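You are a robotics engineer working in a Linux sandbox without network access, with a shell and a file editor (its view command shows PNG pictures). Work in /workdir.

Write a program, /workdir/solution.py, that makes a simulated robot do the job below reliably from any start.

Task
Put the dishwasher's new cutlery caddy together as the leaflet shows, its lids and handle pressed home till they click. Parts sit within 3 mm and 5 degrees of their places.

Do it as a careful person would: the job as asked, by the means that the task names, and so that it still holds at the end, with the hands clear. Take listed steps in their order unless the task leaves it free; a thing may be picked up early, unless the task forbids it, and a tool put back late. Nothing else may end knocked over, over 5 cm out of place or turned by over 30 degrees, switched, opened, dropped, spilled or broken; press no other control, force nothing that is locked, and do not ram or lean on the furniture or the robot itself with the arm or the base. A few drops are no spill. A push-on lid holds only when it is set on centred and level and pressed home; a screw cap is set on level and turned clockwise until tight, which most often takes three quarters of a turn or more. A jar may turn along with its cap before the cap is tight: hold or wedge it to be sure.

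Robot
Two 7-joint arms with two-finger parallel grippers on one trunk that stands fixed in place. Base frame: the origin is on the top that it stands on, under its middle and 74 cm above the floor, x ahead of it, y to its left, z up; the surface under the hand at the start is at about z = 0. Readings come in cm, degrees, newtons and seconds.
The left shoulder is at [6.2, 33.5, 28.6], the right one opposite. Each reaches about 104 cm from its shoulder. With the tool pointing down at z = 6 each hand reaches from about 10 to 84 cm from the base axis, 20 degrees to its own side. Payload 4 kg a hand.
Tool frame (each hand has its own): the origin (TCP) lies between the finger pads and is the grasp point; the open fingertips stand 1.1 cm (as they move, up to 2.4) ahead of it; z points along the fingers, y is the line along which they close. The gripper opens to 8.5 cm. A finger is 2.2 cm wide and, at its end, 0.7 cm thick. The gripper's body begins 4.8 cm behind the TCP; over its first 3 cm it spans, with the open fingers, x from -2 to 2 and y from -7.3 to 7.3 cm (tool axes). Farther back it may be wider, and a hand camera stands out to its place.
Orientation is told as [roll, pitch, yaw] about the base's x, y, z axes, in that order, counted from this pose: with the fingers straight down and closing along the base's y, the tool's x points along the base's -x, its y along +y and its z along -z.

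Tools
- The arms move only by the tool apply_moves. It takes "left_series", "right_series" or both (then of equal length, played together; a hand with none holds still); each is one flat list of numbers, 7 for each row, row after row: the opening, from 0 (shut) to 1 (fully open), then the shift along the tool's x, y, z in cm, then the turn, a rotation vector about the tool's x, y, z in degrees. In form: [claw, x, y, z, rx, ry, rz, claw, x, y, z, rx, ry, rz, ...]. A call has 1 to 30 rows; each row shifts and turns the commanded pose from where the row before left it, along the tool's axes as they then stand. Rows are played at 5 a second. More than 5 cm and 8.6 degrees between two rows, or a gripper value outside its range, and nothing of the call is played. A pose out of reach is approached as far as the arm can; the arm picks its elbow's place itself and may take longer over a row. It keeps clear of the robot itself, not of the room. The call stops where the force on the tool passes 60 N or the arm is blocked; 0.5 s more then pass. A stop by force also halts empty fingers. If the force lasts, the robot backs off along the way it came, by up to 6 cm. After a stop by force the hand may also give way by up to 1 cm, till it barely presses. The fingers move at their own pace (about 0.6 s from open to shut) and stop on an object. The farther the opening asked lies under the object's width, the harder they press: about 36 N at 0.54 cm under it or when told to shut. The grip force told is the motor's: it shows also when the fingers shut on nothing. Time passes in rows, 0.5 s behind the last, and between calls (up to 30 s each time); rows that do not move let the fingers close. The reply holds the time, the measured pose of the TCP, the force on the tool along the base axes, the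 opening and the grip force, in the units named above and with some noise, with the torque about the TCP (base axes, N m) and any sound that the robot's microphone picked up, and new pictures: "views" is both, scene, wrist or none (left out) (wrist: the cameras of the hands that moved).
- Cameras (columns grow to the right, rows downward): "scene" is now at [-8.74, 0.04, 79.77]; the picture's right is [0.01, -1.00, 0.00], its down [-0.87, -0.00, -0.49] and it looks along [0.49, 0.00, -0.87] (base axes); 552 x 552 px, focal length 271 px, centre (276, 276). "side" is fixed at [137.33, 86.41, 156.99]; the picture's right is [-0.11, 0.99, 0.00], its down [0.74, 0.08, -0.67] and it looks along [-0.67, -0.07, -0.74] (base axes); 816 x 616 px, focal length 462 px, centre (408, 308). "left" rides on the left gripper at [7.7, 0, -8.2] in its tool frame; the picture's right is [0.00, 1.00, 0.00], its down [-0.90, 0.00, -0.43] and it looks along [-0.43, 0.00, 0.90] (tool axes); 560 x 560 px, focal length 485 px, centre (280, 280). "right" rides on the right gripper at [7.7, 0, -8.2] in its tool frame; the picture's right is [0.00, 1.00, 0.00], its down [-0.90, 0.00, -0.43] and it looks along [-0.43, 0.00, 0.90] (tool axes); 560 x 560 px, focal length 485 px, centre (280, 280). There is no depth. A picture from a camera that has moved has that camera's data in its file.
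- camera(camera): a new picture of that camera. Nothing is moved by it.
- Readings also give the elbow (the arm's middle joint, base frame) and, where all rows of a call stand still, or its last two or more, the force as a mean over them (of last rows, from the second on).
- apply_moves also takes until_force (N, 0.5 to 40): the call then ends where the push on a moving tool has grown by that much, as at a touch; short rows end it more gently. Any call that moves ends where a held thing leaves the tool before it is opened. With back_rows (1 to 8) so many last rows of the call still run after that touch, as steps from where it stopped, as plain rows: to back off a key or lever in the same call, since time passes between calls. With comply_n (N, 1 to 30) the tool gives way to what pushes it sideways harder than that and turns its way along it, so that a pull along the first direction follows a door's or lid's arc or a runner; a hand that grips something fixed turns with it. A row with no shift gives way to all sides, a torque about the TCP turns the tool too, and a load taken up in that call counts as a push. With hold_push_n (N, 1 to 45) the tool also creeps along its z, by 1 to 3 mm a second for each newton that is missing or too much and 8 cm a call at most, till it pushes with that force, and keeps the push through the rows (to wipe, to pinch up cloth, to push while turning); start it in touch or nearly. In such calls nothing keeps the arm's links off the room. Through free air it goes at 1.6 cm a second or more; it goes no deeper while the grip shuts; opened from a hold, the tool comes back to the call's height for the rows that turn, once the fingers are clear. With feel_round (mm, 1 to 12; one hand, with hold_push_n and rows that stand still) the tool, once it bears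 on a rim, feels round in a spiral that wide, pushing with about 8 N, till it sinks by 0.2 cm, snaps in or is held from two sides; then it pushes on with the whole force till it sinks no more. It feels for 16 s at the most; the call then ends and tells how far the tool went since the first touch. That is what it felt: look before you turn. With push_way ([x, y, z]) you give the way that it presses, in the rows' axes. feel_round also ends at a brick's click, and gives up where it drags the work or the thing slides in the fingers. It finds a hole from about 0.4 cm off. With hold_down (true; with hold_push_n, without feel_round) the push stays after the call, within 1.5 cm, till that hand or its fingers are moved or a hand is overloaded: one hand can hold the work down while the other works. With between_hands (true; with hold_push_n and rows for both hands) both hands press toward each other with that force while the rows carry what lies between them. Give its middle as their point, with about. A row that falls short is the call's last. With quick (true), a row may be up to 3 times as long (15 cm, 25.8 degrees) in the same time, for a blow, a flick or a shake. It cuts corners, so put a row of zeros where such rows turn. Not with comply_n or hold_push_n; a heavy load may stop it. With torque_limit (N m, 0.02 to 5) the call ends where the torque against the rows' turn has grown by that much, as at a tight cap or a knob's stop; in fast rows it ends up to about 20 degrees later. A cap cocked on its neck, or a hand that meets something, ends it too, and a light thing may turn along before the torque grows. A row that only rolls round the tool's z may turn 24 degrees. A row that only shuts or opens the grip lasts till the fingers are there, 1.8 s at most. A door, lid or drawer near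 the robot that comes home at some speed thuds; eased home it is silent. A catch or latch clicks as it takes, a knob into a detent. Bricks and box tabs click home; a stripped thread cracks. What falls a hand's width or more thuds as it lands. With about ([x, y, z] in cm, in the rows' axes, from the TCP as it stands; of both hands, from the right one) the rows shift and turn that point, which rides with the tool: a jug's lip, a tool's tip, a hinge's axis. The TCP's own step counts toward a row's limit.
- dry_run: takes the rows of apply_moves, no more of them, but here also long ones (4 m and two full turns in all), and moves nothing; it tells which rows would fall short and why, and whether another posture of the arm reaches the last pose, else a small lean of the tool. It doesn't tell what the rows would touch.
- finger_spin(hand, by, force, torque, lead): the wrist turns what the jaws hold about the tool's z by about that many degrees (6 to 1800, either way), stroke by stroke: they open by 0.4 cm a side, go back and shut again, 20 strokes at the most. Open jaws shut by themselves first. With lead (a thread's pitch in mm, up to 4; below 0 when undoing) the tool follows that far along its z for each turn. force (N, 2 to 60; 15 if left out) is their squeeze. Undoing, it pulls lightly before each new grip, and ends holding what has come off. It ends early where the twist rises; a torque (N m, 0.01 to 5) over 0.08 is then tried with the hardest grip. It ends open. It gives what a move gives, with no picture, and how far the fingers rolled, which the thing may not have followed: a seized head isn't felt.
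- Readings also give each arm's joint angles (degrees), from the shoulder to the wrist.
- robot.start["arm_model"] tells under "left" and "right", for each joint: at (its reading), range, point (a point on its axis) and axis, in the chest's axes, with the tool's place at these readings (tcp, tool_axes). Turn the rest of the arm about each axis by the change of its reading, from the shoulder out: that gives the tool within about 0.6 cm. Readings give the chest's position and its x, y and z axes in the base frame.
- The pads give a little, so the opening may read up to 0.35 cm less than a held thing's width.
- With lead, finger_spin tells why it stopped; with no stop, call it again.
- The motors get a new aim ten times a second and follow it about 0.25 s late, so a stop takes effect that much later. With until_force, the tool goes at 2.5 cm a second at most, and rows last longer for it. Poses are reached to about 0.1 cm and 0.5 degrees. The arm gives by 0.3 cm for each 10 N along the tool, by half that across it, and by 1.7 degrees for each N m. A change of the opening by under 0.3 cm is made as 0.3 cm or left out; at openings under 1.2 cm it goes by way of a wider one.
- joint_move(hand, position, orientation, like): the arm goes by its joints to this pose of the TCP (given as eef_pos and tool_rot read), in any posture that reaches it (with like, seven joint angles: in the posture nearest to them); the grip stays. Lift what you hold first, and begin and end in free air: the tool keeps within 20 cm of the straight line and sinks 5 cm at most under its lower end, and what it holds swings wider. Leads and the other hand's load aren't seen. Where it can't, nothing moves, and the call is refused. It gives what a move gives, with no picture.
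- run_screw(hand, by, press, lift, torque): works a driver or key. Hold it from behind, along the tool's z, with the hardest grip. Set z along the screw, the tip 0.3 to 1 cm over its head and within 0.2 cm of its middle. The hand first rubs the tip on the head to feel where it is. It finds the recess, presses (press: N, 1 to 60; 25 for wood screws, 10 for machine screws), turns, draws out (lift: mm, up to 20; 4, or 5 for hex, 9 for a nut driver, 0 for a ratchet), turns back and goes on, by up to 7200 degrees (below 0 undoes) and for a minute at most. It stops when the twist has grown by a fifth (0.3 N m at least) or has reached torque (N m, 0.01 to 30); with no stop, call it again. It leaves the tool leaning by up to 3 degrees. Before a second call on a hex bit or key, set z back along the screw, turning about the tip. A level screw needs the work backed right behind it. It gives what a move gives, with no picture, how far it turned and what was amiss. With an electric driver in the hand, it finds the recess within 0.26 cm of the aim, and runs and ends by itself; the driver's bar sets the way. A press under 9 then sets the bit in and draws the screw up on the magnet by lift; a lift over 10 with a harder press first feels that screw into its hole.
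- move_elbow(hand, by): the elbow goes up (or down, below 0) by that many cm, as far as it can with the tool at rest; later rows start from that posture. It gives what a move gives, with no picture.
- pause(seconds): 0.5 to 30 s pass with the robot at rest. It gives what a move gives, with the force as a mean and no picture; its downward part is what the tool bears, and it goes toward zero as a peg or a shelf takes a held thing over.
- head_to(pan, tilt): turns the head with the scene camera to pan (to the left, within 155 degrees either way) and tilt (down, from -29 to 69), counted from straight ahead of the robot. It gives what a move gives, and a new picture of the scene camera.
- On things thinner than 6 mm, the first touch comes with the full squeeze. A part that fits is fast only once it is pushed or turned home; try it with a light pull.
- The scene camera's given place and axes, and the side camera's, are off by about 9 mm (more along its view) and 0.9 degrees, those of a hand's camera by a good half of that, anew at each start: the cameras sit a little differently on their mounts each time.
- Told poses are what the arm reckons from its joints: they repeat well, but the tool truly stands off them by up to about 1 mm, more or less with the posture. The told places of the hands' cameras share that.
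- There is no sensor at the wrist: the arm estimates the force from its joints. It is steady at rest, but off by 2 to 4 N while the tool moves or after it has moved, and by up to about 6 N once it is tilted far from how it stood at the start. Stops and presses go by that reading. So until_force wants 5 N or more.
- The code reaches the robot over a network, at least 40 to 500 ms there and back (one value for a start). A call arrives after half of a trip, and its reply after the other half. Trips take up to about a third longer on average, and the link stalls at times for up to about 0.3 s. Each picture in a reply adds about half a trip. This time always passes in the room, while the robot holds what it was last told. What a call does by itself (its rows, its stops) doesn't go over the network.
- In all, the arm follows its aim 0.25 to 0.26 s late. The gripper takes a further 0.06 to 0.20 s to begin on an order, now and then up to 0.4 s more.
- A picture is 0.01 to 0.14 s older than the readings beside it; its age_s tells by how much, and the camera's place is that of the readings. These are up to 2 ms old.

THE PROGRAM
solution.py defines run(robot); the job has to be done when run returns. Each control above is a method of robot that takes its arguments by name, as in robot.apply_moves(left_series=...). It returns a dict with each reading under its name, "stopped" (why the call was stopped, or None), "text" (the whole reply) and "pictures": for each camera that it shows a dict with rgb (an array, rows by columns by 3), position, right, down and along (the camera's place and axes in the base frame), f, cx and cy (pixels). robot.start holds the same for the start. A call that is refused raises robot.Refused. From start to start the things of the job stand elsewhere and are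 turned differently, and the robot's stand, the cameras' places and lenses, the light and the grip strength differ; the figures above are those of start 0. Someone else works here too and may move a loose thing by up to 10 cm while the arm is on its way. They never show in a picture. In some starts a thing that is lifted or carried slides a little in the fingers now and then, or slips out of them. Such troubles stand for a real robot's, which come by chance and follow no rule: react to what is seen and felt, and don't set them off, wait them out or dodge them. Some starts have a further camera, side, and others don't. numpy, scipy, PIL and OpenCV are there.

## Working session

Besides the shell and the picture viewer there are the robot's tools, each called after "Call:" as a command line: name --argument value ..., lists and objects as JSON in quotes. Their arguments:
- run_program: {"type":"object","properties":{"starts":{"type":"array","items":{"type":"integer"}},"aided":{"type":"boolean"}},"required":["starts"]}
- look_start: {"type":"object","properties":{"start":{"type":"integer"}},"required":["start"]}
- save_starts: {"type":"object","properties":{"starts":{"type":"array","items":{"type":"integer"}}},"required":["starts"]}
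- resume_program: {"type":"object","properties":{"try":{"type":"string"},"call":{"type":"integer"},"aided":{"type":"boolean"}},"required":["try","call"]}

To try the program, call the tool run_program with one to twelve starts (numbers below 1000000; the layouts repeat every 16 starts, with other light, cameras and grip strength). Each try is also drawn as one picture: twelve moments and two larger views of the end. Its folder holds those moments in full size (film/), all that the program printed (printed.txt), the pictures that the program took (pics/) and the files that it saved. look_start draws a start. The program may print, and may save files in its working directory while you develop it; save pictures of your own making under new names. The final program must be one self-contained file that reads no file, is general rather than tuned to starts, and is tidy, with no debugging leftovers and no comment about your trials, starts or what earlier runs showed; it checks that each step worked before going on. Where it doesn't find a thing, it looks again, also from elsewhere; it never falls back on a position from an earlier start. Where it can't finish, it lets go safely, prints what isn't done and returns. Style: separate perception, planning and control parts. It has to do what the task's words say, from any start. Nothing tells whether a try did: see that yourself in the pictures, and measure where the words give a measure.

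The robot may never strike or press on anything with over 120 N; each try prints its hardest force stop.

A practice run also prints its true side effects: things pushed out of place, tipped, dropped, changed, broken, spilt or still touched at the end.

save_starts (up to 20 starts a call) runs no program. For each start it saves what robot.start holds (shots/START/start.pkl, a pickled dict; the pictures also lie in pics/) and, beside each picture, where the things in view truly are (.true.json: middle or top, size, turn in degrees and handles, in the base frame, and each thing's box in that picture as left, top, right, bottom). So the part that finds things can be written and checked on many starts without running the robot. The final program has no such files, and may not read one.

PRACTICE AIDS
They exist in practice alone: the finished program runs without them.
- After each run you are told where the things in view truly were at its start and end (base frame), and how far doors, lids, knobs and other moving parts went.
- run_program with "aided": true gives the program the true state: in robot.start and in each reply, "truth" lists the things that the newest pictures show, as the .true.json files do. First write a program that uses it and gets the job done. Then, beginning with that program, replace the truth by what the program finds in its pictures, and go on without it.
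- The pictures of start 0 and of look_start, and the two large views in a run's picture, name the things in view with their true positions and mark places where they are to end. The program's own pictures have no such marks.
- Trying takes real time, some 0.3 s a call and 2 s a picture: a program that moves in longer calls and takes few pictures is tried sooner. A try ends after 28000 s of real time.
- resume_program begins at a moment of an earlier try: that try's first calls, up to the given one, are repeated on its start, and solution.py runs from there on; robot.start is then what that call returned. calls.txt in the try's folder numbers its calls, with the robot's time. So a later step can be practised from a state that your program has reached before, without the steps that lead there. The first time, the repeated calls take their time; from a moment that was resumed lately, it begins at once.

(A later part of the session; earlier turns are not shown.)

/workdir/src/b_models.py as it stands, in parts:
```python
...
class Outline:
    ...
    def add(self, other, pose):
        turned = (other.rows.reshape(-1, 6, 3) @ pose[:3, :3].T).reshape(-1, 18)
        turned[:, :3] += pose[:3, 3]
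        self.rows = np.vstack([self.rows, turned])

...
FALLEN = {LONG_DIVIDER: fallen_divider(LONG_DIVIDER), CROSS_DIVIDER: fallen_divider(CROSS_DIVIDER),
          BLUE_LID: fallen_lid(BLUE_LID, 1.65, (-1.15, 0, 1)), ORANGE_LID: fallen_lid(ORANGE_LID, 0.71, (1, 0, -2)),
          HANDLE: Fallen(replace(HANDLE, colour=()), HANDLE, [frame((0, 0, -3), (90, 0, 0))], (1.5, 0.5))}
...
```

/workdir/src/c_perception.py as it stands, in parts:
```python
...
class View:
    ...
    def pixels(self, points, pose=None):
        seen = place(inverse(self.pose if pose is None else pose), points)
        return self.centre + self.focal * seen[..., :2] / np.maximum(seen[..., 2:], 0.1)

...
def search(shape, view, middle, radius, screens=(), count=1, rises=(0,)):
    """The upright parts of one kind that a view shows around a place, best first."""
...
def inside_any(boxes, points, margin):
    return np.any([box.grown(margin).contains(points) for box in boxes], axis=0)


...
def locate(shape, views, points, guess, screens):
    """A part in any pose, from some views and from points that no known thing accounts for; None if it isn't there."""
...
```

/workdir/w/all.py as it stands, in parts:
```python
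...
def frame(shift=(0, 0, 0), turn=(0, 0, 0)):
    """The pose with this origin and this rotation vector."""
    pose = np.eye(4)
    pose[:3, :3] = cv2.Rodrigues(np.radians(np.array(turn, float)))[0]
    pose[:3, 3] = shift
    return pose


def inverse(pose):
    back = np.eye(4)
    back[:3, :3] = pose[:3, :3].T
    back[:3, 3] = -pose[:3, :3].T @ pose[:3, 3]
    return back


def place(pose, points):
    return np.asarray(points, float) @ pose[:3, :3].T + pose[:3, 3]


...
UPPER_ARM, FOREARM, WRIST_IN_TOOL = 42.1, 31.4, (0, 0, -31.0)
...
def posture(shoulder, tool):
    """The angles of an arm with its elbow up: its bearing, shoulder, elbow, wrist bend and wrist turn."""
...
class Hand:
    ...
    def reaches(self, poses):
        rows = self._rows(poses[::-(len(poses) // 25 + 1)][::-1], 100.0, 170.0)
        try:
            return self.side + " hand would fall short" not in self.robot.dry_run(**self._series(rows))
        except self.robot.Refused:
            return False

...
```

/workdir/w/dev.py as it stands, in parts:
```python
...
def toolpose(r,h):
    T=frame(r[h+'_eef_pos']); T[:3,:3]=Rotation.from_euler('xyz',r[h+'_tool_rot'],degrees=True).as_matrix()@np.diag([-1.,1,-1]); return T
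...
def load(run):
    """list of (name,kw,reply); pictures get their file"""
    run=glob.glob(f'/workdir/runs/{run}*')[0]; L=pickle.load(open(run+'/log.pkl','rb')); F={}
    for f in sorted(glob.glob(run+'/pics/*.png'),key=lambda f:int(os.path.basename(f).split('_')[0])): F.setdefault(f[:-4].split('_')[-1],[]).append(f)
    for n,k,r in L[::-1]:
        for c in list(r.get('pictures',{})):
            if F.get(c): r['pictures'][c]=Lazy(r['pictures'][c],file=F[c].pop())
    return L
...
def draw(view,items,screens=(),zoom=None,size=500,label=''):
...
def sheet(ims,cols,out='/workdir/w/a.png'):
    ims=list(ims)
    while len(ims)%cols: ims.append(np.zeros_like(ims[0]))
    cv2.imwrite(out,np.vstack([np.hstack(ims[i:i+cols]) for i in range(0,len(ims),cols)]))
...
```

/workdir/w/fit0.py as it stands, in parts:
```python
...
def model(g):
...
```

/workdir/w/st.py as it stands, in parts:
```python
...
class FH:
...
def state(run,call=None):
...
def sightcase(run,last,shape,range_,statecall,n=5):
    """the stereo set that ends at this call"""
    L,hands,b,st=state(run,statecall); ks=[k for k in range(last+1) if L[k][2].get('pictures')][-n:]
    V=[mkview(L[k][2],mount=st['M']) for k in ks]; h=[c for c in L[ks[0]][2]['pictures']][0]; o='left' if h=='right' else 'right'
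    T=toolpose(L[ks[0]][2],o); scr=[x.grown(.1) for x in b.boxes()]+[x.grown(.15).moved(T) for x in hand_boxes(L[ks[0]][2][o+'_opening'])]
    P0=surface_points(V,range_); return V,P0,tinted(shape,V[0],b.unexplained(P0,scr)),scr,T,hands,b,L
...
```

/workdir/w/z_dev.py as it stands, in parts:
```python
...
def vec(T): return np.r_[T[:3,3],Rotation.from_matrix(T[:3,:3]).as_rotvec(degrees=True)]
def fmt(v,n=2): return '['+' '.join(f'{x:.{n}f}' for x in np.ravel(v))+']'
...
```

```bash
cd /workdir; cat w/z_dev.py w/z_trace.py w/z_stress.py w/stress.sh w/rs.sh w/seg.sh w/ev.py w/pv.py w/st.py w/sub.py
```

```text
# ================= development only =================
import pickle as _pickle, time as _time
np.set_printoptions(precision=2, suppress=True, linewidth=200)
def vec(T): return np.r_[T[:3,3],Rotation.from_matrix(T[:3,:3]).as_rotvec(degrees=True)]
def fmt(v,n=2): return '['+' '.join(f'{x:.{n}f}' for x in np.ravel(v))+']'
class Recorder:
    def __init__(s, robot):
        s._r=robot; s.start=robot.start; s.Refused=robot.Refused; s.log=[]; s.n=0; s.last=robot.start; s._keep('start',{},robot.start); s.truth=robot.start.get('truth')
        s.seen={}
    def _keep(s,name,kw,r):
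        q=dict(r); q['pictures']={c:{k:v for k,v in p.items() if k!='rgb'} for c,p in (r.get('pictures') or {}).items()}
        s.log.append((name,kw,q))
    def __getattr__(s,name):
        f=getattr(s._r,name)
        def call(**kw):
            s.n+=1
            try: r=f(**kw)
            except s.Refused as e:
                s.log.append((name,kw,{'refused':str(e)})); print('   !! refused',s.n,name,e); raise
            s._keep(name,kw,r); s.last=r
            if r.get('truth'): s.truth=r['truth']
            extra={k:v for k,v in r.items() if not k.startswith(('left_','right_','chest','head','pict','stopped')) and k not in('t','text','truth') and 'joints allow' not in k}
            if name!='dry_run' and (extra or (r.get('stopped') and 'as much as was asked' not in r['stopped'])): print('   !!',s.n,r.get('t'),r.get('stopped'),extra)
            return r
        return call
    def save(s): _pickle.dump(s.log,open('log.pkl','wb'))
REC=None
def true_of(name,p):
    c=[t for t in (REC.truth or []) if name.split()[0] in t['name'] and name.split()[-1] in t['name']]
    return min(c,key=lambda t:np.linalg.norm(np.array(t['centre'][:2])-p[:2])) if c else None
def show(h,tag,name=None):
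    s=f'   #{REC.n} t={REC.last.get("t")} {tag} {h.side[0]} {fmt(h.pose[:3,3])} rot{REC.last.get(h.side+"_tool_rot")} F{REC.last.get(h.side+"_force")} o={h.opening}'
    t=name and true_of(name,h.pose[:3,3])
    if t: s+=f' | true {t["centre"]} yaw {t["yaw"]} tilt {t["tilt"]} rel {fmt(place(inverse(h.pose),t["centre"]))}'
    print(s)
if 'run' in globals(): _run=run
def run(robot):
    global REC
    import sys, traceback
    REC=Recorder(robot); t0=_time.time(); out=sys.stdout; sys.stdout=open('trace.txt','w',buffering=1)
    try: (experiment if 'experiment' in globals() else _run)(REC)
    except BaseException as e: traceback.print_exc(file=sys.stdout); print('EXC',repr(e),file=out)
    finally: sys.stdout=out; REC.save(); print('calls',REC.n,'real',round(_time.time()-t0),'cpu',round(_time.process_time()))
import sys as _sys
def _wrap(owner,name,after,before=None):
    f=getattr(owner,name) if owner else globals()[name]
    def g(*a,**k):
        if before: before(*a,**k)
        r=f(*a,**k)
        if after: after(r,*a,**k)
        return r
    setattr(owner,name,g) if owner else globals().__setitem__(name,g)
def _nm(h): return h.load.shape.name if h.load else None
def _tr(name,p):
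    t=true_of(name,p); return f'true {t["centre"]} yaw {t["yaw"]} tilt {t["tilt"]}' if t else 'true ?'
def _mid(shape,pose):
    c=corners_of(shape.solids); return place(pose,(c.min(0)+c.max(0))/2)
def _ps(shape,pose): m=_mid(shape,pose); return f'mid{fmt(m)} h{heading(pose):.0f} t{tilt(pose):.0f} | '+_tr(shape.name,m)
def _gs(g): return f'grasp{fmt(g.pose[:3,3],1)} z{fmt(g.pose[:3,2],1)} w{g.width:.1f} d{g.depth:.1f} sk{g.skew} {"FINAL" if g.final else ""}'
def _fit(r,shape,views,guess,*a,**k):
    c=_sys._getframe(2).f_code.co_name
    if c not in ('refine','<listcomp>','<genexpr>','best','<lambda>','fits'): print(f'      #{REC.n} fit[{c}] {shape.name} {r.support:.2f}/{r.points} d{fmt(vec(inverse(guess)@r.pose))} at{fmt(r.pose[:3,3])}')
_wrap(None,'fit_pose',_fit)
def _ref(r,shape,view,rough,*a,**k):
    if _sys._getframe(2).f_code.co_name not in ('search','<listcomp>') or r.support>.68: print(f'      #{REC.n} refine {shape.name} {r.support:.2f}/{r.points} at{fmt(r.pose[:3,3])} h{heading(r.pose):.1f} t{tilt(r.pose):.1f}')
_wrap(None,'refine',_ref)
_wrap(None,'locate',lambda r,s,v,p,*a: print(f'   >> #{REC.n} locate[{_sys._getframe(3).f_code.co_name}] of {len(p)} '+(f'{r.support:.2f}/{r.points} {_ps(s,r.pose)}' if r else 'none')))
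_wrap(None,'held_lid',lambda r,s,v,e,*c: print(f'      #{REC.n} held {s.name} {r.support:.2f}/{r.points} d{fmt(vec(inverse(e)@r.pose))}'))
_wrap(None,'calibrate_camera',lambda r,*a: print('   mount',fmt(vec(r[0])),'shell',fmt(vec(r[1])),'misfit %.2f'%r[2],len(a[0])))
_wrap(Hand,'push',lambda r,h,d,force=6,*a,**k: show(h,f'push({fmt(d)},{force:g}) {"HIT" if r else "free"}',_nm(h)))
_wrap(Hand,'lift',lambda r,h,d,**k: d>2 and show(h,f'lift({d:.1f})',_nm(h)))
_wrap(Hand,'untwist',lambda r,h: print('   untwist',h.side,h.joints))
_wrap(Hand,'set_opening',lambda r,h,d: show(h,f'opening({d:.1f})',_nm(h)))
_wrap(Hand,'centre',lambda r,h,g,p: show(h,f'centre err{fmt((place(h.pose,p)-place(g,p))[:2])} rot{fmt(turn_between(g,h.pose),1)}',_nm(h)))
_wrap(Fitter,'hover',lambda r,s,h,*a: (show(h,'hover',_nm(h)),print('      grip',fmt(vec(h.load.pose@frame(turn=(180,0,0)))),h.joints,'goal',fmt(r[:3,3]))))
_wrap(Fitter,'tamp',lambda r,*a: r or print('   >> not flush'))
_wrap(Picker,'take',lambda r,s,h,p,g,v: (not p.upright) and print(f'   >> #{REC.n} taken o={h.opening} {_ps(p.shape,p.pose)}'),lambda s,h,p,g,v: print(f'   {"  " if p.upright else ">>"} #{REC.n} take {h.side} {_gs(g)} at{fmt((p.pose@g.entry)[:3,3],0)} dir{fmt((p.pose@g.entry)[:3,2],1)}'))
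_wrap(Picker,'check_grip',lambda r,s,h: print('   >> grip checked',_gs(h.grasp)))
_wrap(Scout,'hunt',lambda r,s,l: print('   >> hunted #',REC.n,'upright' if r.upright else 'fallen',_ps(r.shape,r.pose)))
_wrap(Scout,'survey',lambda r,s,*a: print('   survey #',REC.n,[(p.shape.name[:3],fmt(p.pose[:3,3],0)) for p in s.bench.loose]))
_pp=lambda p:p and (p.shape.name,p.pose,p.upright)
def _state(s,*a):
    _pickle.dump(dict(call=REC.n+globals().get('CALL0',0),mounts=[h.mount for h in s.arms.hands],claws=[h.claw for h in s.arms.hands],aims=[h.aim for h in s.arms.hands],loads=[(_pp(h.load),h.grasp and {k:v for k,v in h.grasp.__dict__.items() if k not in('entry','approach')}) for h in s.arms.hands],out=[h.side for h in s.arms.out],shell=s.bench.shell.pose,back=s.bench.back,leaflet=s.bench.leaflet and (s.bench.leaflet.pose,s.bench.leaflet.half),fixtures=[(b.pose,b.half) for b in s.bench.fixtures],loose=[_pp(p) for p in s.bench.loose],fitted=[_pp(p) for p in s.bench.fitted],astray=_pp(s.astray),home=s.home),open(f'state{REC.n}.pkl','wb'))
_wrap(Assembly,'step',None,lambda s,shape,seat: print('==',shape.name,fmt(seat[:3,3]),'#',REC.n,'t',REC.last.get('t'),'real',round(_time.time()-_T0)))
_T0=_time.time()
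_wrap(Assembly,'work',None,lambda s,*a:(_state(s),print('   -- work #',REC.n)))
_wrap(Assembly,'review',None,lambda s,*a:(_state(s),print('   -- review #',REC.n)))
_wrap(Assembly,'finish',None,lambda s:print('== FINISH',len(s.bench.fitted),'of',len(STEPS)))
def restore(robot,state):
    st=_pickle.loads(state); a=Assembly(robot); S={s.name:s for s in LOOKS}; P=lambda p:p and Part(S[p[0]],*p[1:])
    for h,m,c,aim,(l,g) in zip(a.arms.hands,st['mounts'],st['claws'],st['aims'],st['loads']): h.mount=m; h.claw=c; h.aim=aim; h.load=P(l); h.grasp=g and Grasp(**g)
    a.arms.out=[h for h in a.arms.hands if h.side in st['out']]
    a.bench.shell=Part(SHELL,st['shell']); a.bench.back=st['back']; a.bench.leaflet=st.get('leaflet') and Box(*st['leaflet']); a.bench.fixtures=[Box(*b) for b in st['fixtures']]
    a.bench.loose=[P(p) for p in st['loose']]; a.bench.fitted=[P(p) for p in st['fitted']]; a.astray=P(st['astray']); a.home=st['home']
    if a.astray: a.astray=next((p for p in a.bench.loose if distance(p.pose,a.astray.pose)<1e-6),a.astray)
    globals()['CALL0']=st['call']
    return a
def carry_on(a,steps=1,review=True):
    for i in range(steps):
        if len(a.bench.fitted)==len(STEPS): break
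        shape,seat=STEPS[len(a.bench.fitted)]
        if i: a.step(shape,seat); continue
        again=lambda: a.review(shape,seat) or a.work(shape,seat)
        print('==',shape.name,fmt(seat[:3,3]),'# 0 t 0')
        a.persist(again if review else lambda:a.work(shape,seat),again); a.bench.fitted.append(Part(shape,seat))
    a.finish()
# drops on purpose, for development: RATE[kind] = chance per first carry
_rng=np.random.default_rng(); _ST={'left':None,'step':-1}
def _arm(r,s,h,p,g):
    n=len(s.bench.fitted)
    if _ST['step']!=n and _rng.random()<RATE.get(p.shape.name.split()[-1] if 'lid' in p.shape.name else p.shape.name.split()[0],0): _ST['left']=int(_rng.integers(*ROWS)); _ST['step']=n
_wrap(Picker,'pick',_arm)
_play0=Hand._play
def _play(self,rows,picture=False,**o):
    if self.load and _ST['left'] is not None and not o:
        k=min(_ST['left'],len(rows)-1,26); _ST['left']=None
        ser=[]
        for i,row in enumerate(rows[:k+2]):
            ser+=[(self.grasp.width+.9)/8.5 if i>=k-1 else 0,*map(float,row)]; self.aim=self.aim@frame(row[:3],row[3:])
        print('   >> STRESS drop at row',k,'of',len(rows),fmt(self.aim[:3,3],0))
        self.robot.apply_moves(**{self.side+'_series':ser})
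        return _play0(self,self._rows([self.aim],1))
    return _play0(self,rows,picture,**o)
Hand._play=_play
#!/bin/sh
# stress.sh 'dict(cross=.5,...)' '(0,12)'
cd /workdir; (cat w/z_trace.py; echo "RATE=$1; ROWS=${2:-(0,12)}"; cat w/z_stress.py) > w/x_tmp.py; ./build.sh exp w/x_tmp.py
#!/bin/sh
# rs.sh RUNDIRPREFIX CALL [steps] [review True/False]: experiment that carries on from a saved state
cd /workdir; f=$(ls runs/$1*/state$2.pkl); echo "def experiment(robot): carry_on(restore(robot,STATE),${3:-1},${4:-True})" > w/x_r.py; w/mkx.sh w/x_r.py $f; python3 -c "import pickle;print('resume call',pickle.load(open('$f','rb'))['call'])"
#!/bin/sh
# seg.sh RUN FROM TO [width]: trace lines between two call numbers, compact
python3 - "$@" <<'P'
import sys,re,glob
run,a,b=sys.argv[1],int(sys.argv[2]),int(sys.argv[3]); W=int(sys.argv[4]) if len(sys.argv)>4 else 170; n=0
for l in open(glob.glob(f'/workdir/runs/{run}*')[0]+'/trace.txt'):
    m=re.search(r'(?:# ?|!! )(\d+)',l); n=int(m.group(1)) if m else n
    if a<=n<=b:
        l=re.sub(r' +',' ',l.strip()); l=re.sub(r't=\S+ ','',l); l=l.replace('-0.00','0').replace('0.00','0').replace('cross divider','cross').replace('long divider','long').replace(', ',' ').replace('; the commanded pose is now the measured one','')
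        print(l[:W])
P
import sys,re,glob
# events of traces: only steps with troubles; -v adds the >> lines
V="-v" in sys.argv; W=int(([a[2:] for a in sys.argv if a.startswith('-w')]+[150])[0])
for run in [a for a in sys.argv[1:] if a[0]!='-']:
  for d in sorted(glob.glob(f'/workdir/runs/{run}*')):
    T=open(d+'/trace.txt').read().split('\n'); steps=[[]]
    for l in T:
        if l.startswith('=='): steps.append([])
        steps[-1].append(l)
    print('##',d.split('/')[-1],*[l[3:] for l in T if 'FINISH' in l][:1],*[l for l in T if re.match(r'\S*Error',l)])
    for s in steps:
        if any(l.startswith('Trouble') for l in s):
            print(' ',s[0][3:].split(' t ')[0]); last=None; n=''
            for l in s[1:]:
                m=re.search(r'# ?(\d+)',l); n=m.group(1) if m else n
                if l.startswith('Trouble'): l=f'T#{n} '+re.sub(r'^the \w+ (divider|lid) |^the handle ','',l[9:])
                elif not ('>>' in l and (V or 'hunted' in l) or ('!!' in l and 'as much as was asked' not in l and "'snap'" not in l and V)): continue
                l=re.sub(r' +',' ',l.replace('>>','')).strip()[:W]
                if l!=last: print('    ',l)
                last=l
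# pv.py RUN k1 k2 ... : the pictures of these calls
exec(open('/workdir/w/st.py').read())
L=load(sys.argv[1]); ims=[]; S=int(os.environ.get('S',300))
for k in map(int,sys.argv[2:]):
    while not L[k][2].get('pictures'): k-=1
    ims.append(draw(mkview(L[k][2]),[],size=S,label=str(k)))
sheet(ims,min(4,len(ims)))
exec(open('/workdir/w/dev.py').read())
class FH:
    def __init__(s,side,start):
        s.side=side; m=start['arm_model'][side]; s.shoulder=np.add(start['chest position'],m['point'][1])
def state(run,call=None):
    d=glob.glob(f'/workdir/runs/{run}*')[0]; L=load(run)
    fs=sorted(glob.glob(d+'/state*.pkl'),key=lambda f:int(f.split('state')[-1][:-4]))
    st=pickle.load(open(fs[-1] if call is None else d+f'/state{call}.pkl','rb'))
    hands=[FH(s,L[0][2]) for s in('left','right')]; b=Bench([h.shoulder for h in hands]); S={s.name:s for s in LOOKS}; P=lambda p:p and Part(S[p[0]],*p[1:])
    for h,(l,g) in zip(hands,st['loads']): h.load=P(l); h.grasp=g and Grasp(**g)
    b.shell=Part(SHELL,st['shell']); b.back=st['back']; b.leaflet=st.get('leaflet') and Box(*st['leaflet']); b.fixtures=[Box(*x) for x in st['fixtures']]; b.loose=[P(p) for p in st['loose']]; b.fitted=[P(p) for p in st['fitted']]
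    st['astray']=P(st['astray']); st['M']=dict(zip(('left','right'),st['mounts']))
    return L,hands,b,st
def sightcase(run,last,shape,range_,statecall,n=5):
    """the stereo set that ends at this call"""
    L,hands,b,st=state(run,statecall); ks=[k for k in range(last+1) if L[k][2].get('pictures')][-n:]
    V=[mkview(L[k][2],mount=st['M']) for k in ks]; h=[c for c in L[ks[0]][2]['pictures']][0]; o='left' if h=='right' else 'right'
    T=toolpose(L[ks[0]][2],o); scr=[x.grown(.1) for x in b.boxes()]+[x.grown(.15).moved(T) for x in hand_boxes(L[ks[0]][2][o+'_opening'])]
    P0=surface_points(V,range_); return V,P0,tinted(shape,V[0],b.unexplained(P0,scr)),scr,T,hands,b,L
def why(hands,b,part,seat):
    import collections; n=collections.Counter(); obstacles,floor=b.obstacles(without=part),ground(min(BOARD_TOP,part.lowest()+.1)); best=[]
    for g in FINAL_GRASPS[part.shape]+([] if part.upright else catches(part.shape)):
        tool=part.stance()@g.entry
        if tool[2,2]>=-.5: n['steep']+=1; continue
        if min(grasp_cost(h,g,tool,seat,[]) for h in hands)==np.inf: n['strain']+=1; continue
        bx=hand_boxes(g.opening)
        if clearance([tool],bx,[floor])<=-.25: n['floor']+=1; continue
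        c=clearance([shifted(tool,z=z) for z in range(0,15,2)] if part.upright else part.pose@np.array(g.approach),bx,obstacles); best.append((c,g))
        n['ok' if c>.25 else 'obst']+=1
    print(dict(n))
    for c,g in sorted(best,key=lambda e:-e[0])[:6]: print('  %.2f'%c,fmt(g.pose[:3,3],1),fmt(g.pose[:3,2],1),'w%.1f d%.1f sk%d'%(g.width,g.depth,g.skew),'cost %.1f'%g.cost,leads_on(part.shape,g))
def sub(f,a,b,n=1):
    f='/workdir/src/'+f if '/' not in f else f
    s=open(f).read(); assert a in s,(f,a); open(f,'w').write(s.replace(a,b) if n==0 else s.replace(a,b,n))
def cut(f,a,b,new):
    f='/workdir/src/'+f if '/' not in f else f
    s=open(f).read(); i=s.index(a); j=s.index(b,i) if b else len(s); open(f,'w').write(s[:i]+new+s[j:])
A,B,C,P,K,S,J='a_geometry.py','b_models.py','c_perception.py','e_planning.py','f_control.py','g_scout.py','h_job.py'
```

```bash
cd /workdir; export OMP_NUM_THREADS=1 OPENBLAS_NUM_THREADS=1; cat w/dev.py | head -60; cat > w/t12.py <<'E'
exec(open('/workdir/w/st.py').read())
import collections,re
n=collections.Counter()
for d in sorted(glob.glob('/workdir/runs/02[1-4]*')):
    if not os.path.exists(d+'/log.pkl'): continue
    L=pickle.load(open(d+'/log.pkl','rb'))
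    for i,(name,kw,r) in enumerate(L):
        if name=='dry_run':
            for k,v in r.items():
                if 'fall short' in k:
                    t=re.sub(r'[\d.]+','N',str(v))[:160]; n[t]+=1
for k,v in n.most_common(14): print(v,k)
E
python3 w/t12.py
```

```text
import glob,pickle,json,sys,time,os
import numpy as np, cv2
from PIL import Image
np.set_printoptions(precision=3,suppress=True,linewidth=170)
exec(compile(''.join(open(f).read() for f in sorted(glob.glob('/workdir/src/*.py'))),'/workdir/w/all.py','exec')); open('/workdir/w/all.py','w').write(''.join(open(f).read() for f in sorted(glob.glob('/workdir/src/*.py'))))
def toolpose(r,h):
    T=frame(r[h+'_eef_pos']); T[:3,:3]=Rotation.from_euler('xyz',r[h+'_tool_rot'],degrees=True).as_matrix()@np.diag([-1.,1,-1]); return T
def vec(T): return np.r_[T[:3,3],Rotation.from_matrix(T[:3,:3]).as_rotvec(degrees=True)]
def fmt(v,n=2): return '['+' '.join(f'{x:.{n}f}' for x in np.ravel(v))+']'
class Lazy(dict):
    def __missing__(s,k):
        if k=='rgb': return np.array(Image.open(s['file']).convert('RGB'))
        raise KeyError(k)
def load(run):
    """list of (name,kw,reply); pictures get their file"""
    run=glob.glob(f'/workdir/runs/{run}*')[0]; L=pickle.load(open(run+'/log.pkl','rb')); F={}
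    for f in sorted(glob.glob(run+'/pics/*.png'),key=lambda f:int(os.path.basename(f).split('_')[0])): F.setdefault(f[:-4].split('_')[-1],[]).append(f)
    for n,k,r in L[::-1]:
        for c in list(r.get('pictures',{})):
            if F.get(c): r['pictures'][c]=Lazy(r['pictures'][c],file=F[c].pop())
    return L
def mkview(r,h=None,mount=np.eye(4)):
    h=h or [c for c in r['pictures'] if c in('left','right')][0]
    if isinstance(mount,dict): mount=mount[h]
    q=r['pictures'][h]; p=dict(q,rgb=q['rgb']); R=np.column_stack([p['right'],p['down'],p['along']])@CAMERA_IN_TOOL[:3,:3].T
    p['position']=np.array(r[h+'_eef_pos'])+R@CAMERA_IN_TOOL[:3,3]
    T=toolpose(r,h); return View(p,mount,[b.grown(.15).moved(T) for b in finger_boxes(r[h+'_opening'])])
def draw(view,items,screens=(),zoom=None,size=500,label=''):
    im=view.rgb.astype(np.uint8)[...,::-1]
    al=[visible_outline(view,s,p,screens) for s,p in items]
    px=np.vstack([a[1] for a in al]) if al else np.zeros((0,2))
    H=im.shape[0]
    if zoom is None and len(px): lo,hi=px.min(0),px.max(0); c=(lo+hi)/2; w=max((hi-lo).max()*1.15,60)
    elif zoom is None or zoom=='all': c=np.array(im.shape[1::-1])/2; w=im.shape[1]
    else: c=np.array(zoom[:2]); w=zoom[2]
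    k=size/w*(-1 if H==560 else 1); M=np.array([[k,0,size/2-k*c[0]],[0,k,size/2-k*c[1]]])
    o=cv2.warpAffine(np.ascontiguousarray(im),M,(size,size),flags=cv2.INTER_CUBIC)
    for (s,p),(pts,pix,n) in zip(items,al):
        off,cl=find_edges(view,s.colour,pix,n,2.5)
        for q,e,c_ in zip(pix,off,cl):
            q=q@M[:,:2].T+M[:,2]; cv2.circle(o,tuple(np.round(q*16).astype(int)),16,(0,255,0) if abs(e)<1 and c_>.4 else (255,0,255),-1,cv2.LINE_AA,4)
    cv2.putText(o,label,(3,14),0,0.45,(0,255,255),1)
    return o
def sheet(ims,cols,out='/workdir/w/a.png'):
    ims=list(ims)
    while len(ims)%cols: ims.append(np.zeros_like(ims[0]))
    cv2.imwrite(out,np.vstack([np.hstack(ims[i:i+cols]) for i in range(0,len(ims),cols)]))
def profile_edges(view,colour,pose,a,b,side,thr=.25):
    """edges along the line a->b (part frame), averaged over +-side"""
    a,b,side=map(lambda x:np.array(x,float),(a,b,side)); n=int(np.linalg.norm(b-a)/.004); t=np.linspace(0,1,n)
    P=a+t[None,:,None]*(b-a)+np.linspace(-1,1,9)[:,None,None]*side
    pr=view.sample(view.channel(colour),view.pixels(place(pose,P))).mean(0); g=ndimage.gaussian_filter1d(pr,6,order=1)
    k=[i for i in range(1,n-1) if abs(g[i])>thr*abs(g).max() and abs(g[i])>=abs(g[i-1]) and abs(g[i])>abs(g[i+1])]
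    ax=np.argmax(abs(b-a)); return ' '.join(f"{(a+t[i]*(b-a))[ax]:.3f}{'^' if g[i]>0 else 'v'}" for i in k)
def rectview(view,pose,eu,ev,ur,vr,size=500,gam=1,grid=.5):
    k=size/(ur[1]-ur[0]); u,v=np.meshgrid(ur[0]+np.arange(size)/k,vr[1]-np.arange(int((vr[1]-vr[0])*k))/k)
    q=view.pixels(place(pose,u[...,None]*np.array(eu)+v[...,None]*np.array(ev))).astype(np.float32)
    im=cv2.remap(view.rgb,q[...,0],q[...,1],cv2.INTER_CUBIC).clip(0,255); im=(255*(im/255)**gam).astype(np.uint8)[...,::-1].copy(); ov=im.copy()
    for a in np.arange(np.ceil(ur[0]/grid)*grid,ur[1],grid):
        x=int(round((a-ur[0])*k)); cv2.line(ov,(x,0),(x,9999),(0,255,255),1); [cv2.putText(i,f'{a:g}',(x+2,12),0,.35,(255,255,0),1) for i in (im,ov)]
464 row N (row N: the arm would meet the other arm; short by N cm and N degrees; another posture of the arm reaches the last pose)
44 row N, N, N, N, N (row N: the arm would meet the other arm; short by N cm and N degrees; no clear posture reaches the last pose from here; it does with the tool
31 row N (row N: the arm would meet the other arm; short by N cm and N degrees; no clear posture reaches the last pose from here; it does with the tool turned by [
15 row N, N, N (row N: the arm would meet the other arm; short by N cm and N degrees; no clear posture reaches the last pose from here; it does with the tool turne
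15 row N, N, N, N (row N: the arm would meet the other arm; short by N cm and N degrees; no clear posture reaches the last pose from here; it does with the tool tu
9 row N, N (row N: the arm would meet the other arm; short by N cm and N degrees; another posture of the arm reaches the last pose)
6 row N, N (row N: the arm would meet the other arm; short by N cm and N degrees; no clear posture reaches the last pose from here; it does with the tool turned b
2 row N, N, N (row N: the arm is stretched; short by N cm and N degrees; no clear posture reaches the last pose from here; it does with the tool turned by [N, N, 
1 row N, N, N, N, N (row N: joint N at its end (N is at the shoulder); short by N cm and N degrees; another posture of the arm reaches the last pose)
```

```bash
cd /workdir; export OMP_NUM_THREADS=1 OPENBLAS_NUM_THREADS=1; cat > w/t12.py <<'E'
exec(open('/workdir/w/st.py').read())
import collections,re
def limbs(shoulder,tool,elbow=None):
    b,u=np.radians(posture(shoulder,tool)[:2])
    e=shoulder+UPPER_ARM*np.array([np.sin(u)*np.cos(b),np.sin(u)*np.sin(b),np.cos(u)]) if elbow is None else np.array(elbow)
    J=np.array([shoulder,e,place(tool,WRIST_IN_TOOL),place(tool,(0,0,-10))])
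    t=np.linspace(0,1,9)[:,None,None]
    return (J[:-1]*(1-t)+J[1:]*t).transpose(1,0,2)
out=[]
for d in sorted(glob.glob('/workdir/runs/02[1-4]*')):
    if not os.path.exists(d+'/log.pkl'): continue
    L=pickle.load(open(d+'/log.pkl','rb')); last=L[0][2]
    if 'arm_model' not in last: continue
    H={s:FH(s,last) for s in('left','right')}
    for i,(name,kw,r) in enumerate(L):
        if name=='dry_run' and 'refused' not in r:
            s=list(kw)[0].split('_')[0]; o='left' if s=='right' else 'right'
            T=toolpose(last,s); O=limbs(H[o].shoulder,toolpose(last,o),last[o+'_elbow']); rows=np.reshape(kw[s+'_series'],(-1,7)); v=r.get(s+' hand would fall short','')
            m=re.search(r'row (\d+): the arm would meet the other',v); k=int(m.group(1)) if m else None
            if v and not m: continue
            ds=[]
            for row in rows:
                T=T@frame(row[1:4],row[4:]); A=limbs(H[s].shoulder,T)
                D=np.linalg.norm(A[:,None,:,None]-O[None,:,None],axis=-1).min((2,3)); ds.append((D.min(),divmod(int(D.argmin()),3)))
            if k: out.append((1,*ds[k-1],d[14:],i,round(last[s+'_joint angles'][2]),k,len(rows)))
            else: out.append((0,*min(ds),d[14:],i,round(last[s+'_joint angles'][2]),0,len(rows)))
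        elif 'left_eef_pos' in r and 'left_tool_rot' in r: last=r
for f in (0,1):
    x=np.array([o[1] for o in out if o[0]==f]); print(f,len(x),np.histogram(x,[0,8,10,12,14,16,18,20,24,30,100])[0])
seen=set()
for o in sorted(out,key=lambda o:-o[1]):
    if o[0] and (o[3],round(o[1])) not in seen and len(seen)<14: seen.add((o[3],round(o[1]))); print(o)
for o in sorted(out,key=lambda o:o[1]):
    if not o[0] and o[1]<15: print(o)
E
python3 w/t12.py | cut -c1-120 | head -50
```

```text
0 1906 [   1    0    9   18   21   26   40   13  122 1656]
1 584 [ 70 473  41   0   0   0   0   0   0   0]
(1, np.float64(10.511611753744354), (2, 0), '024_start0', 394, -4, 1, 4)
(1, np.float64(10.451246833888522), (2, 0), '024_start0', 335, -40, 2, 3)
(1, np.float64(9.70220934295382), (2, 0), '024_start3', 785, -16, 1, 12)
(1, np.float64(9.296504436771096), (1, 0), '023_start29', 193, 10, 13, 14)
(1, np.float64(9.00181405874051), (1, 0), '024_start0', 208, 20, 12, 15)
(1, np.float64(8.26165765427593), (2, 0), '024_start0', 288, 7, 19, 20)
(1, np.float64(8.090629324871003), (1, 0), '024_start3', 775, -13, 13, 14)
(1, np.float64(7.428040787641371), (2, 0), '024_start0', 412, 19, 12, 14)
(1, np.float64(6.9806719019830314), (2, 0), '023_start19', 215, -11, 11, 15)
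(1, np.float64(6.247037916814665), (2, 0), '024_start0', 287, 7, 15, 15)
(0, np.float64(5.985227423413298), (2, 0), '024_start0', 315, 2, 0, 15)
(0, np.float64(10.376560740876448), (1, 0), '024_start3', 778, -13, 0, 16)
(0, np.float64(10.44654671909084), (2, 0), '024_start0', 294, -19, 0, 3)
(0, np.float64(10.454441686137693), (2, 0), '024_start0', 367, -41, 0, 4)
(0, np.float64(10.478477814951603), (2, 0), '024_start0', 361, -41, 0, 3)
(0, np.float64(10.53313068895601), (2, 0), '024_start0', 388, -2, 0, 3)
(0, np.float64(10.613911125893821), (2, 0), '024_start0', 422, -10, 0, 4)
(0, np.float64(10.874839609125107), (2, 0), '024_start0', 416, -11, 0, 3)
(0, np.float64(11.738887489852207), (2, 0), '023_start29', 205, 2, 0, 11)
(0, np.float64(11.889128165072425), (1, 0), '023_start29', 196, 10, 0, 16)
(0, np.float64(12.165425245743538), (2, 0), '024_start0', 196, -1, 0, 3)
(0, np.float64(12.179405598722173), (2, 0), '024_start0', 194, -2, 0, 3)
(0, np.float64(12.326676727655238), (2, 0), '024_start0', 220, -7, 0, 3)
(0, np.float64(12.333103403880196), (2, 0), '024_start0', 222, -6, 0, 3)
(0, np.float64(12.600751689642621), (2, 0), '024_start0', 248, -14, 0, 3)
(0, np.float64(12.601126509087665), (2, 0), '024_start0', 274, -15, 0, 3)
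(0, np.float64(12.613458014069634), (2, 0), '024_start0', 272, -16, 0, 3)
(0, np.float64(12.677159838873262), (2, 0), '024_start0', 246, -15, 0, 3)
(0, np.float64(12.893836318710813), (2, 0), '024_start0', 341, -39, 0, 3)
(0, np.float64(12.918864314524342), (2, 0), '024_start0', 187, 28, 0, 23)
(0, np.float64(12.938870023262531), (2, 0), '024_start0', 339, -40, 0, 3)
(0, np.float64(13.112932330545856), (2, 0), '024_start0', 213, 20, 0, 23)
(0, np.float64(13.34635674947898), (2, 0), '024_start0', 239, 14, 0, 23)
(0, np.float64(13.362530670767443), (2, 0), '024_start0', 265, 11, 0, 23)
(0, np.float64(13.581256664942094), (2, 0), '024_start0', 291, 7, 0, 23)
(0, np.float64(13.662068197564247), (2, 0), '024_start0', 332, -30, 0, 23)
(0, np.float64(13.693511773054315), (2, 0), '024_start0', 358, -31, 0, 23)
(0, np.float64(13.723831282296354), (2, 0), '024_start0', 385, 26, 0, 23)
(0, np.float64(14.072094492983746), (2, 0), '024_start0', 413, 19, 0, 23)
(0, np.float64(14.801411722726854), (2, 0), '024_start3', 1236, -16, 0, 14)
(0, np.float64(14.801411722726854), (2, 0), '024_start3', 1239, -16, 0, 14)
(0, np.float64(14.801411722726854), (2, 0), '024_start3', 1242, -16, 0, 14)
(0, np.float64(14.801411722726854), (2, 0), '024_start3', 1245, -16, 0, 14)
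(0, np.float64(14.801411722726854), (2, 0), '024_start3', 1248, -16, 0, 14)
(0, np.float64(14.801411722726854), (2, 0), '024_start3', 1251, -16, 0, 14)
(0, np.float64(14.801411722726854), (2, 0), '024_start3', 1254, -16, 0, 14)
(0, np.float64(14.801411722726854), (2, 0), '024_start3', 1257, -16, 0, 14)
(0, np.float64(14.801411722726854), (2, 0), '024_start3', 1260, -16, 0, 14)
```

```bash
cd /workdir; export OMP_NUM_THREADS=1 OPENBLAS_NUM_THREADS=1; w/seg.sh 024_start3 76 135 150 | head -50; ls runs/024_start3/state* | head -30 | xargs -n1 basename | tr '\n' ' '
```

```text
#76 refine shell 0.93/410 at[36.02 -9.93 10.25] h0.0 t0.0
#76 fit[seated] cross 0.34/118 d[0.04 0.06 -0.03 0.24 0.03 1.76] at[36.06 -9.86 10.17]
>> #86 locate[hunt] of 366 none
>> #96 locate[hunt] of 853 none
#100 refine cross 0.32/118 at[53.06 -6.21 9.90] h80.1 t1.1
>> #108 locate[hunt] of 76 none
>> #118 locate[hunt] of 788 none
>> #130 locate[hunt] of 565 none
state1029.pkl state1070.pkl state1111.pkl state1152.pkl state1193.pkl state257.pkl state40.pkl state448.pkl state459.pkl state472.pkl state63.pkl state631.pkl state639.pkl state663.pkl state687.pkl state700.pkl state705.pkl state728.pkl state73.pkl state749.pkl state771.pkl state783.pkl state824.pkl state865.pkl state906.pkl state947.pkl state988.pkl 
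```

View /workdir/start0/pics/000_side.png

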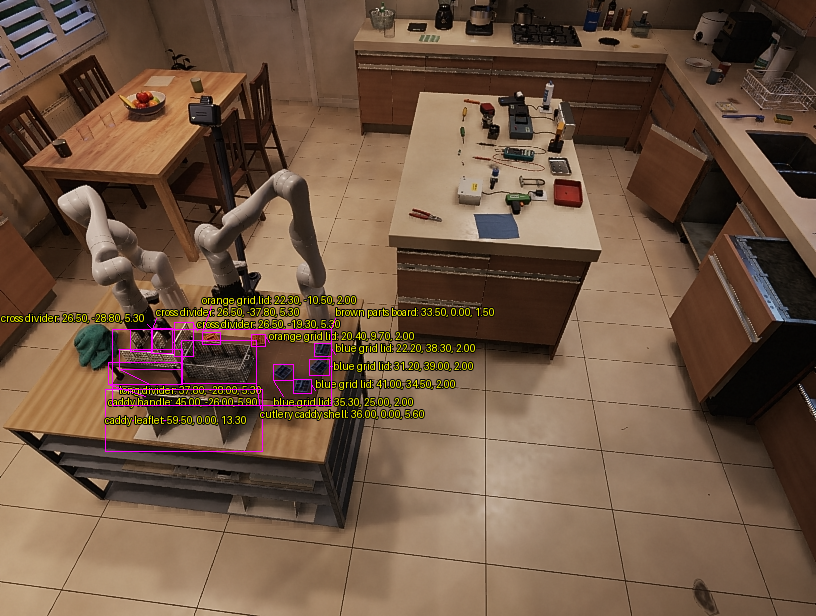

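```bash
cd /workdir; export OMP_NUM_THREADS=1 OPENBLAS_NUM_THREADS=1; w/seg.sh 024_start3 63 76 170 | tail -5; S=420 python3 w/pv.py 024_start3 76 88 100
```

```text
Trouble: the cross slipped out of the fingers
-- review # 73
#74 lift(4.6) r [36.15 -10 26.09] rot[-0.2 -11.6 -179.8] F[0.3 -0.7 -0.9] o=0.0
#76 refine shell 0.93/410 at[36.02 -9.93 10.25] h0.0 t0.0
#76 fit[seated] cross 0.34/118 d[0.04 0.06 -0.03 0.24 0.03 1.76] at[36.06 -9.86 10.17]
```

View /workdir/w/a.png

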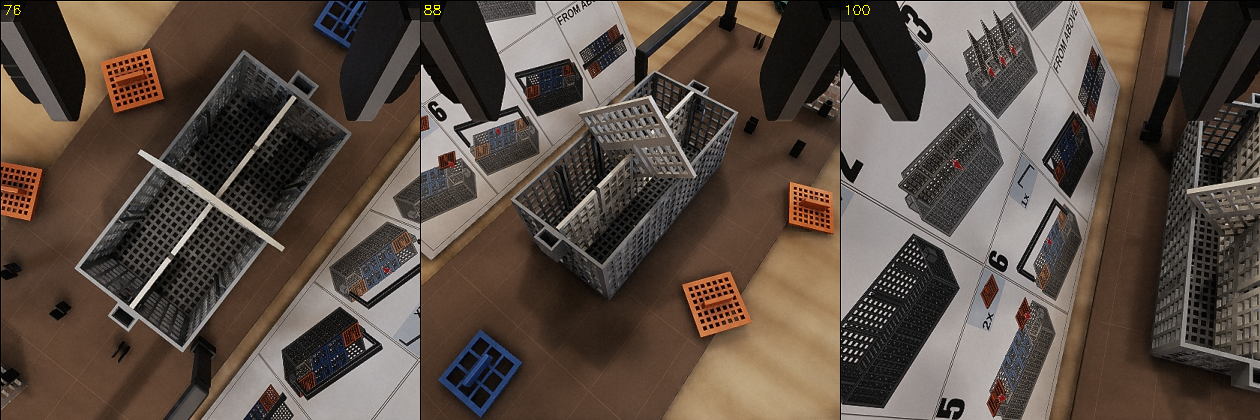

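```bash
cd /workdir; export OMP_NUM_THREADS=1 OPENBLAS_NUM_THREADS=1; cat > w/t13.py <<'E'
exec(open('/workdir/w/st.py').read())
run,last,shape,rng,sc=sys.argv[1],int(sys.argv[2]),eval(sys.argv[3]),float(sys.argv[4]),int(sys.argv[5])
V,P0,P,scr,T,hands,b,L=sightcase(run,last,shape,rng,sc)
print(len(P0),len(P),[ (t['name'],t['centre'],t['yaw'],t['tilt']) for t in L[last][2].get('truth',[]) if shape.name.split()[0] in t['name']])
look=FALLEN[shape]
f0=fit_pose
def fit_pose(*a,**k):
    r=f0(*a,**k); held,near=(inside_any(look.model.solids,place(inverse(r.pose),P),g).sum() for g in(.3,1.2)); print(len(a[1]),'%.2f'%r.support,r.points,held,near,fmt(vec(r.pose),1)); globals().setdefault('F',[]).append((r.support*(2*held-near+30),r.pose)); return r
guess=state(run,sc)[3]['astray']; guess=guess.pose if guess else frame()
t=time.time(); r=locate(shape,V,P,guess,scr); print(r,time.time()-t)
best=max(F,key=lambda e:e[0])[1]
im=draw(V[0],[(look.model,best)],scr,size=500); 
im2=draw(V[0],[],size=500)
for q in V[0].pixels(P): cv2.circle(im2,tuple((500-q*500/560).astype(int)),1,(0,255,0),-1)
sheet([im,im2],2)
E
python3 w/t13.py 024_start3 96 CROSS_DIVIDER 47 73
```

```text
11766 960 [('cross divider', [26.5, -38.8, 5.3], -90.0, 2), ('cross divider', [35.8, -10.1, 11.8], -87.0, 38), ('cross divider', [26.5, -47.8, 5.3], -90.0, 2)]
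3 0.34 1476 378 473 [36.1 -10.2 22.0 0.7 0.1 0.4]
3 0.72 1343 696 699 [33.1 -10.3 8.1 168.6 5.1 -57.6]
3 0.78 1343 696 699 [38.6 -9.9 15.3 -57.0 -2.4 -167.3]
3 0.40 1468 467 532 [36.0 -10.2 11.6 167.7 4.1 -58.4]
3 0.42 1469 433 533 [41.7 -9.8 18.6 -58.3 -2.7 -167.8]
3 0.36 1262 15 75 [55.7 -10.6 9.6 -78.1 -30.4 -59.1]
3 0.35 1244 16 75 [53.5 -19.3 7.9 70.8 99.7 -93.4]
5 0.77 2131 696 699 [38.6 -9.9 15.4 -57.1 -2.4 -167.3]
5 0.71 2129 697 699 [33.1 -10.3 8.2 168.6 5.0 -57.6]
5 0.45 2373 475 529 [35.8 -10.1 11.8 167.8 5.3 -57.5]
5 0.42 2321 436 531 [41.8 -9.8 18.6 -58.8 -2.1 -168.5]
5 0.77 2131 696 699 [38.6 -9.9 15.4 -57.1 -2.4 -167.3]
5 0.55 2231 644 698 [39.4 -9.8 16.4 -57.0 -2.5 -167.3]
5 0.59 2049 559 653 [37.9 -9.9 14.4 -57.2 -2.2 -167.3]
5 0.62 2208 661 697 [37.8 -10.0 16.0 -57.3 -2.3 -167.5]
5 0.44 2276 609 696 [38.5 -9.9 17.0 -56.9 -2.7 -167.4]
5 0.48 2158 529 642 [37.0 -10.0 15.0 -57.2 -2.0 -167.4]
5 0.60 2002 555 682 [39.5 -9.8 14.6 -57.2 -2.6 -167.3]
5 0.43 2113 514 671 [40.4 -9.8 15.6 -57.2 -2.8 -167.2]
5 0.48 1918 434 607 [38.8 -9.9 13.6 -56.9 -2.0 -167.2]
Sighting(pose=array([[ 0.79 , -0.062,  0.61 , 38.635],
       [ 0.045,  0.998,  0.044, -9.867],
       [-0.612, -0.008,  0.791, 15.352],
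       [ 0.   ,  0.   ,  0.   ,  1.   ]]), support=0.7653896267212242, points=np.int64(693)) 3.814882755279541
```

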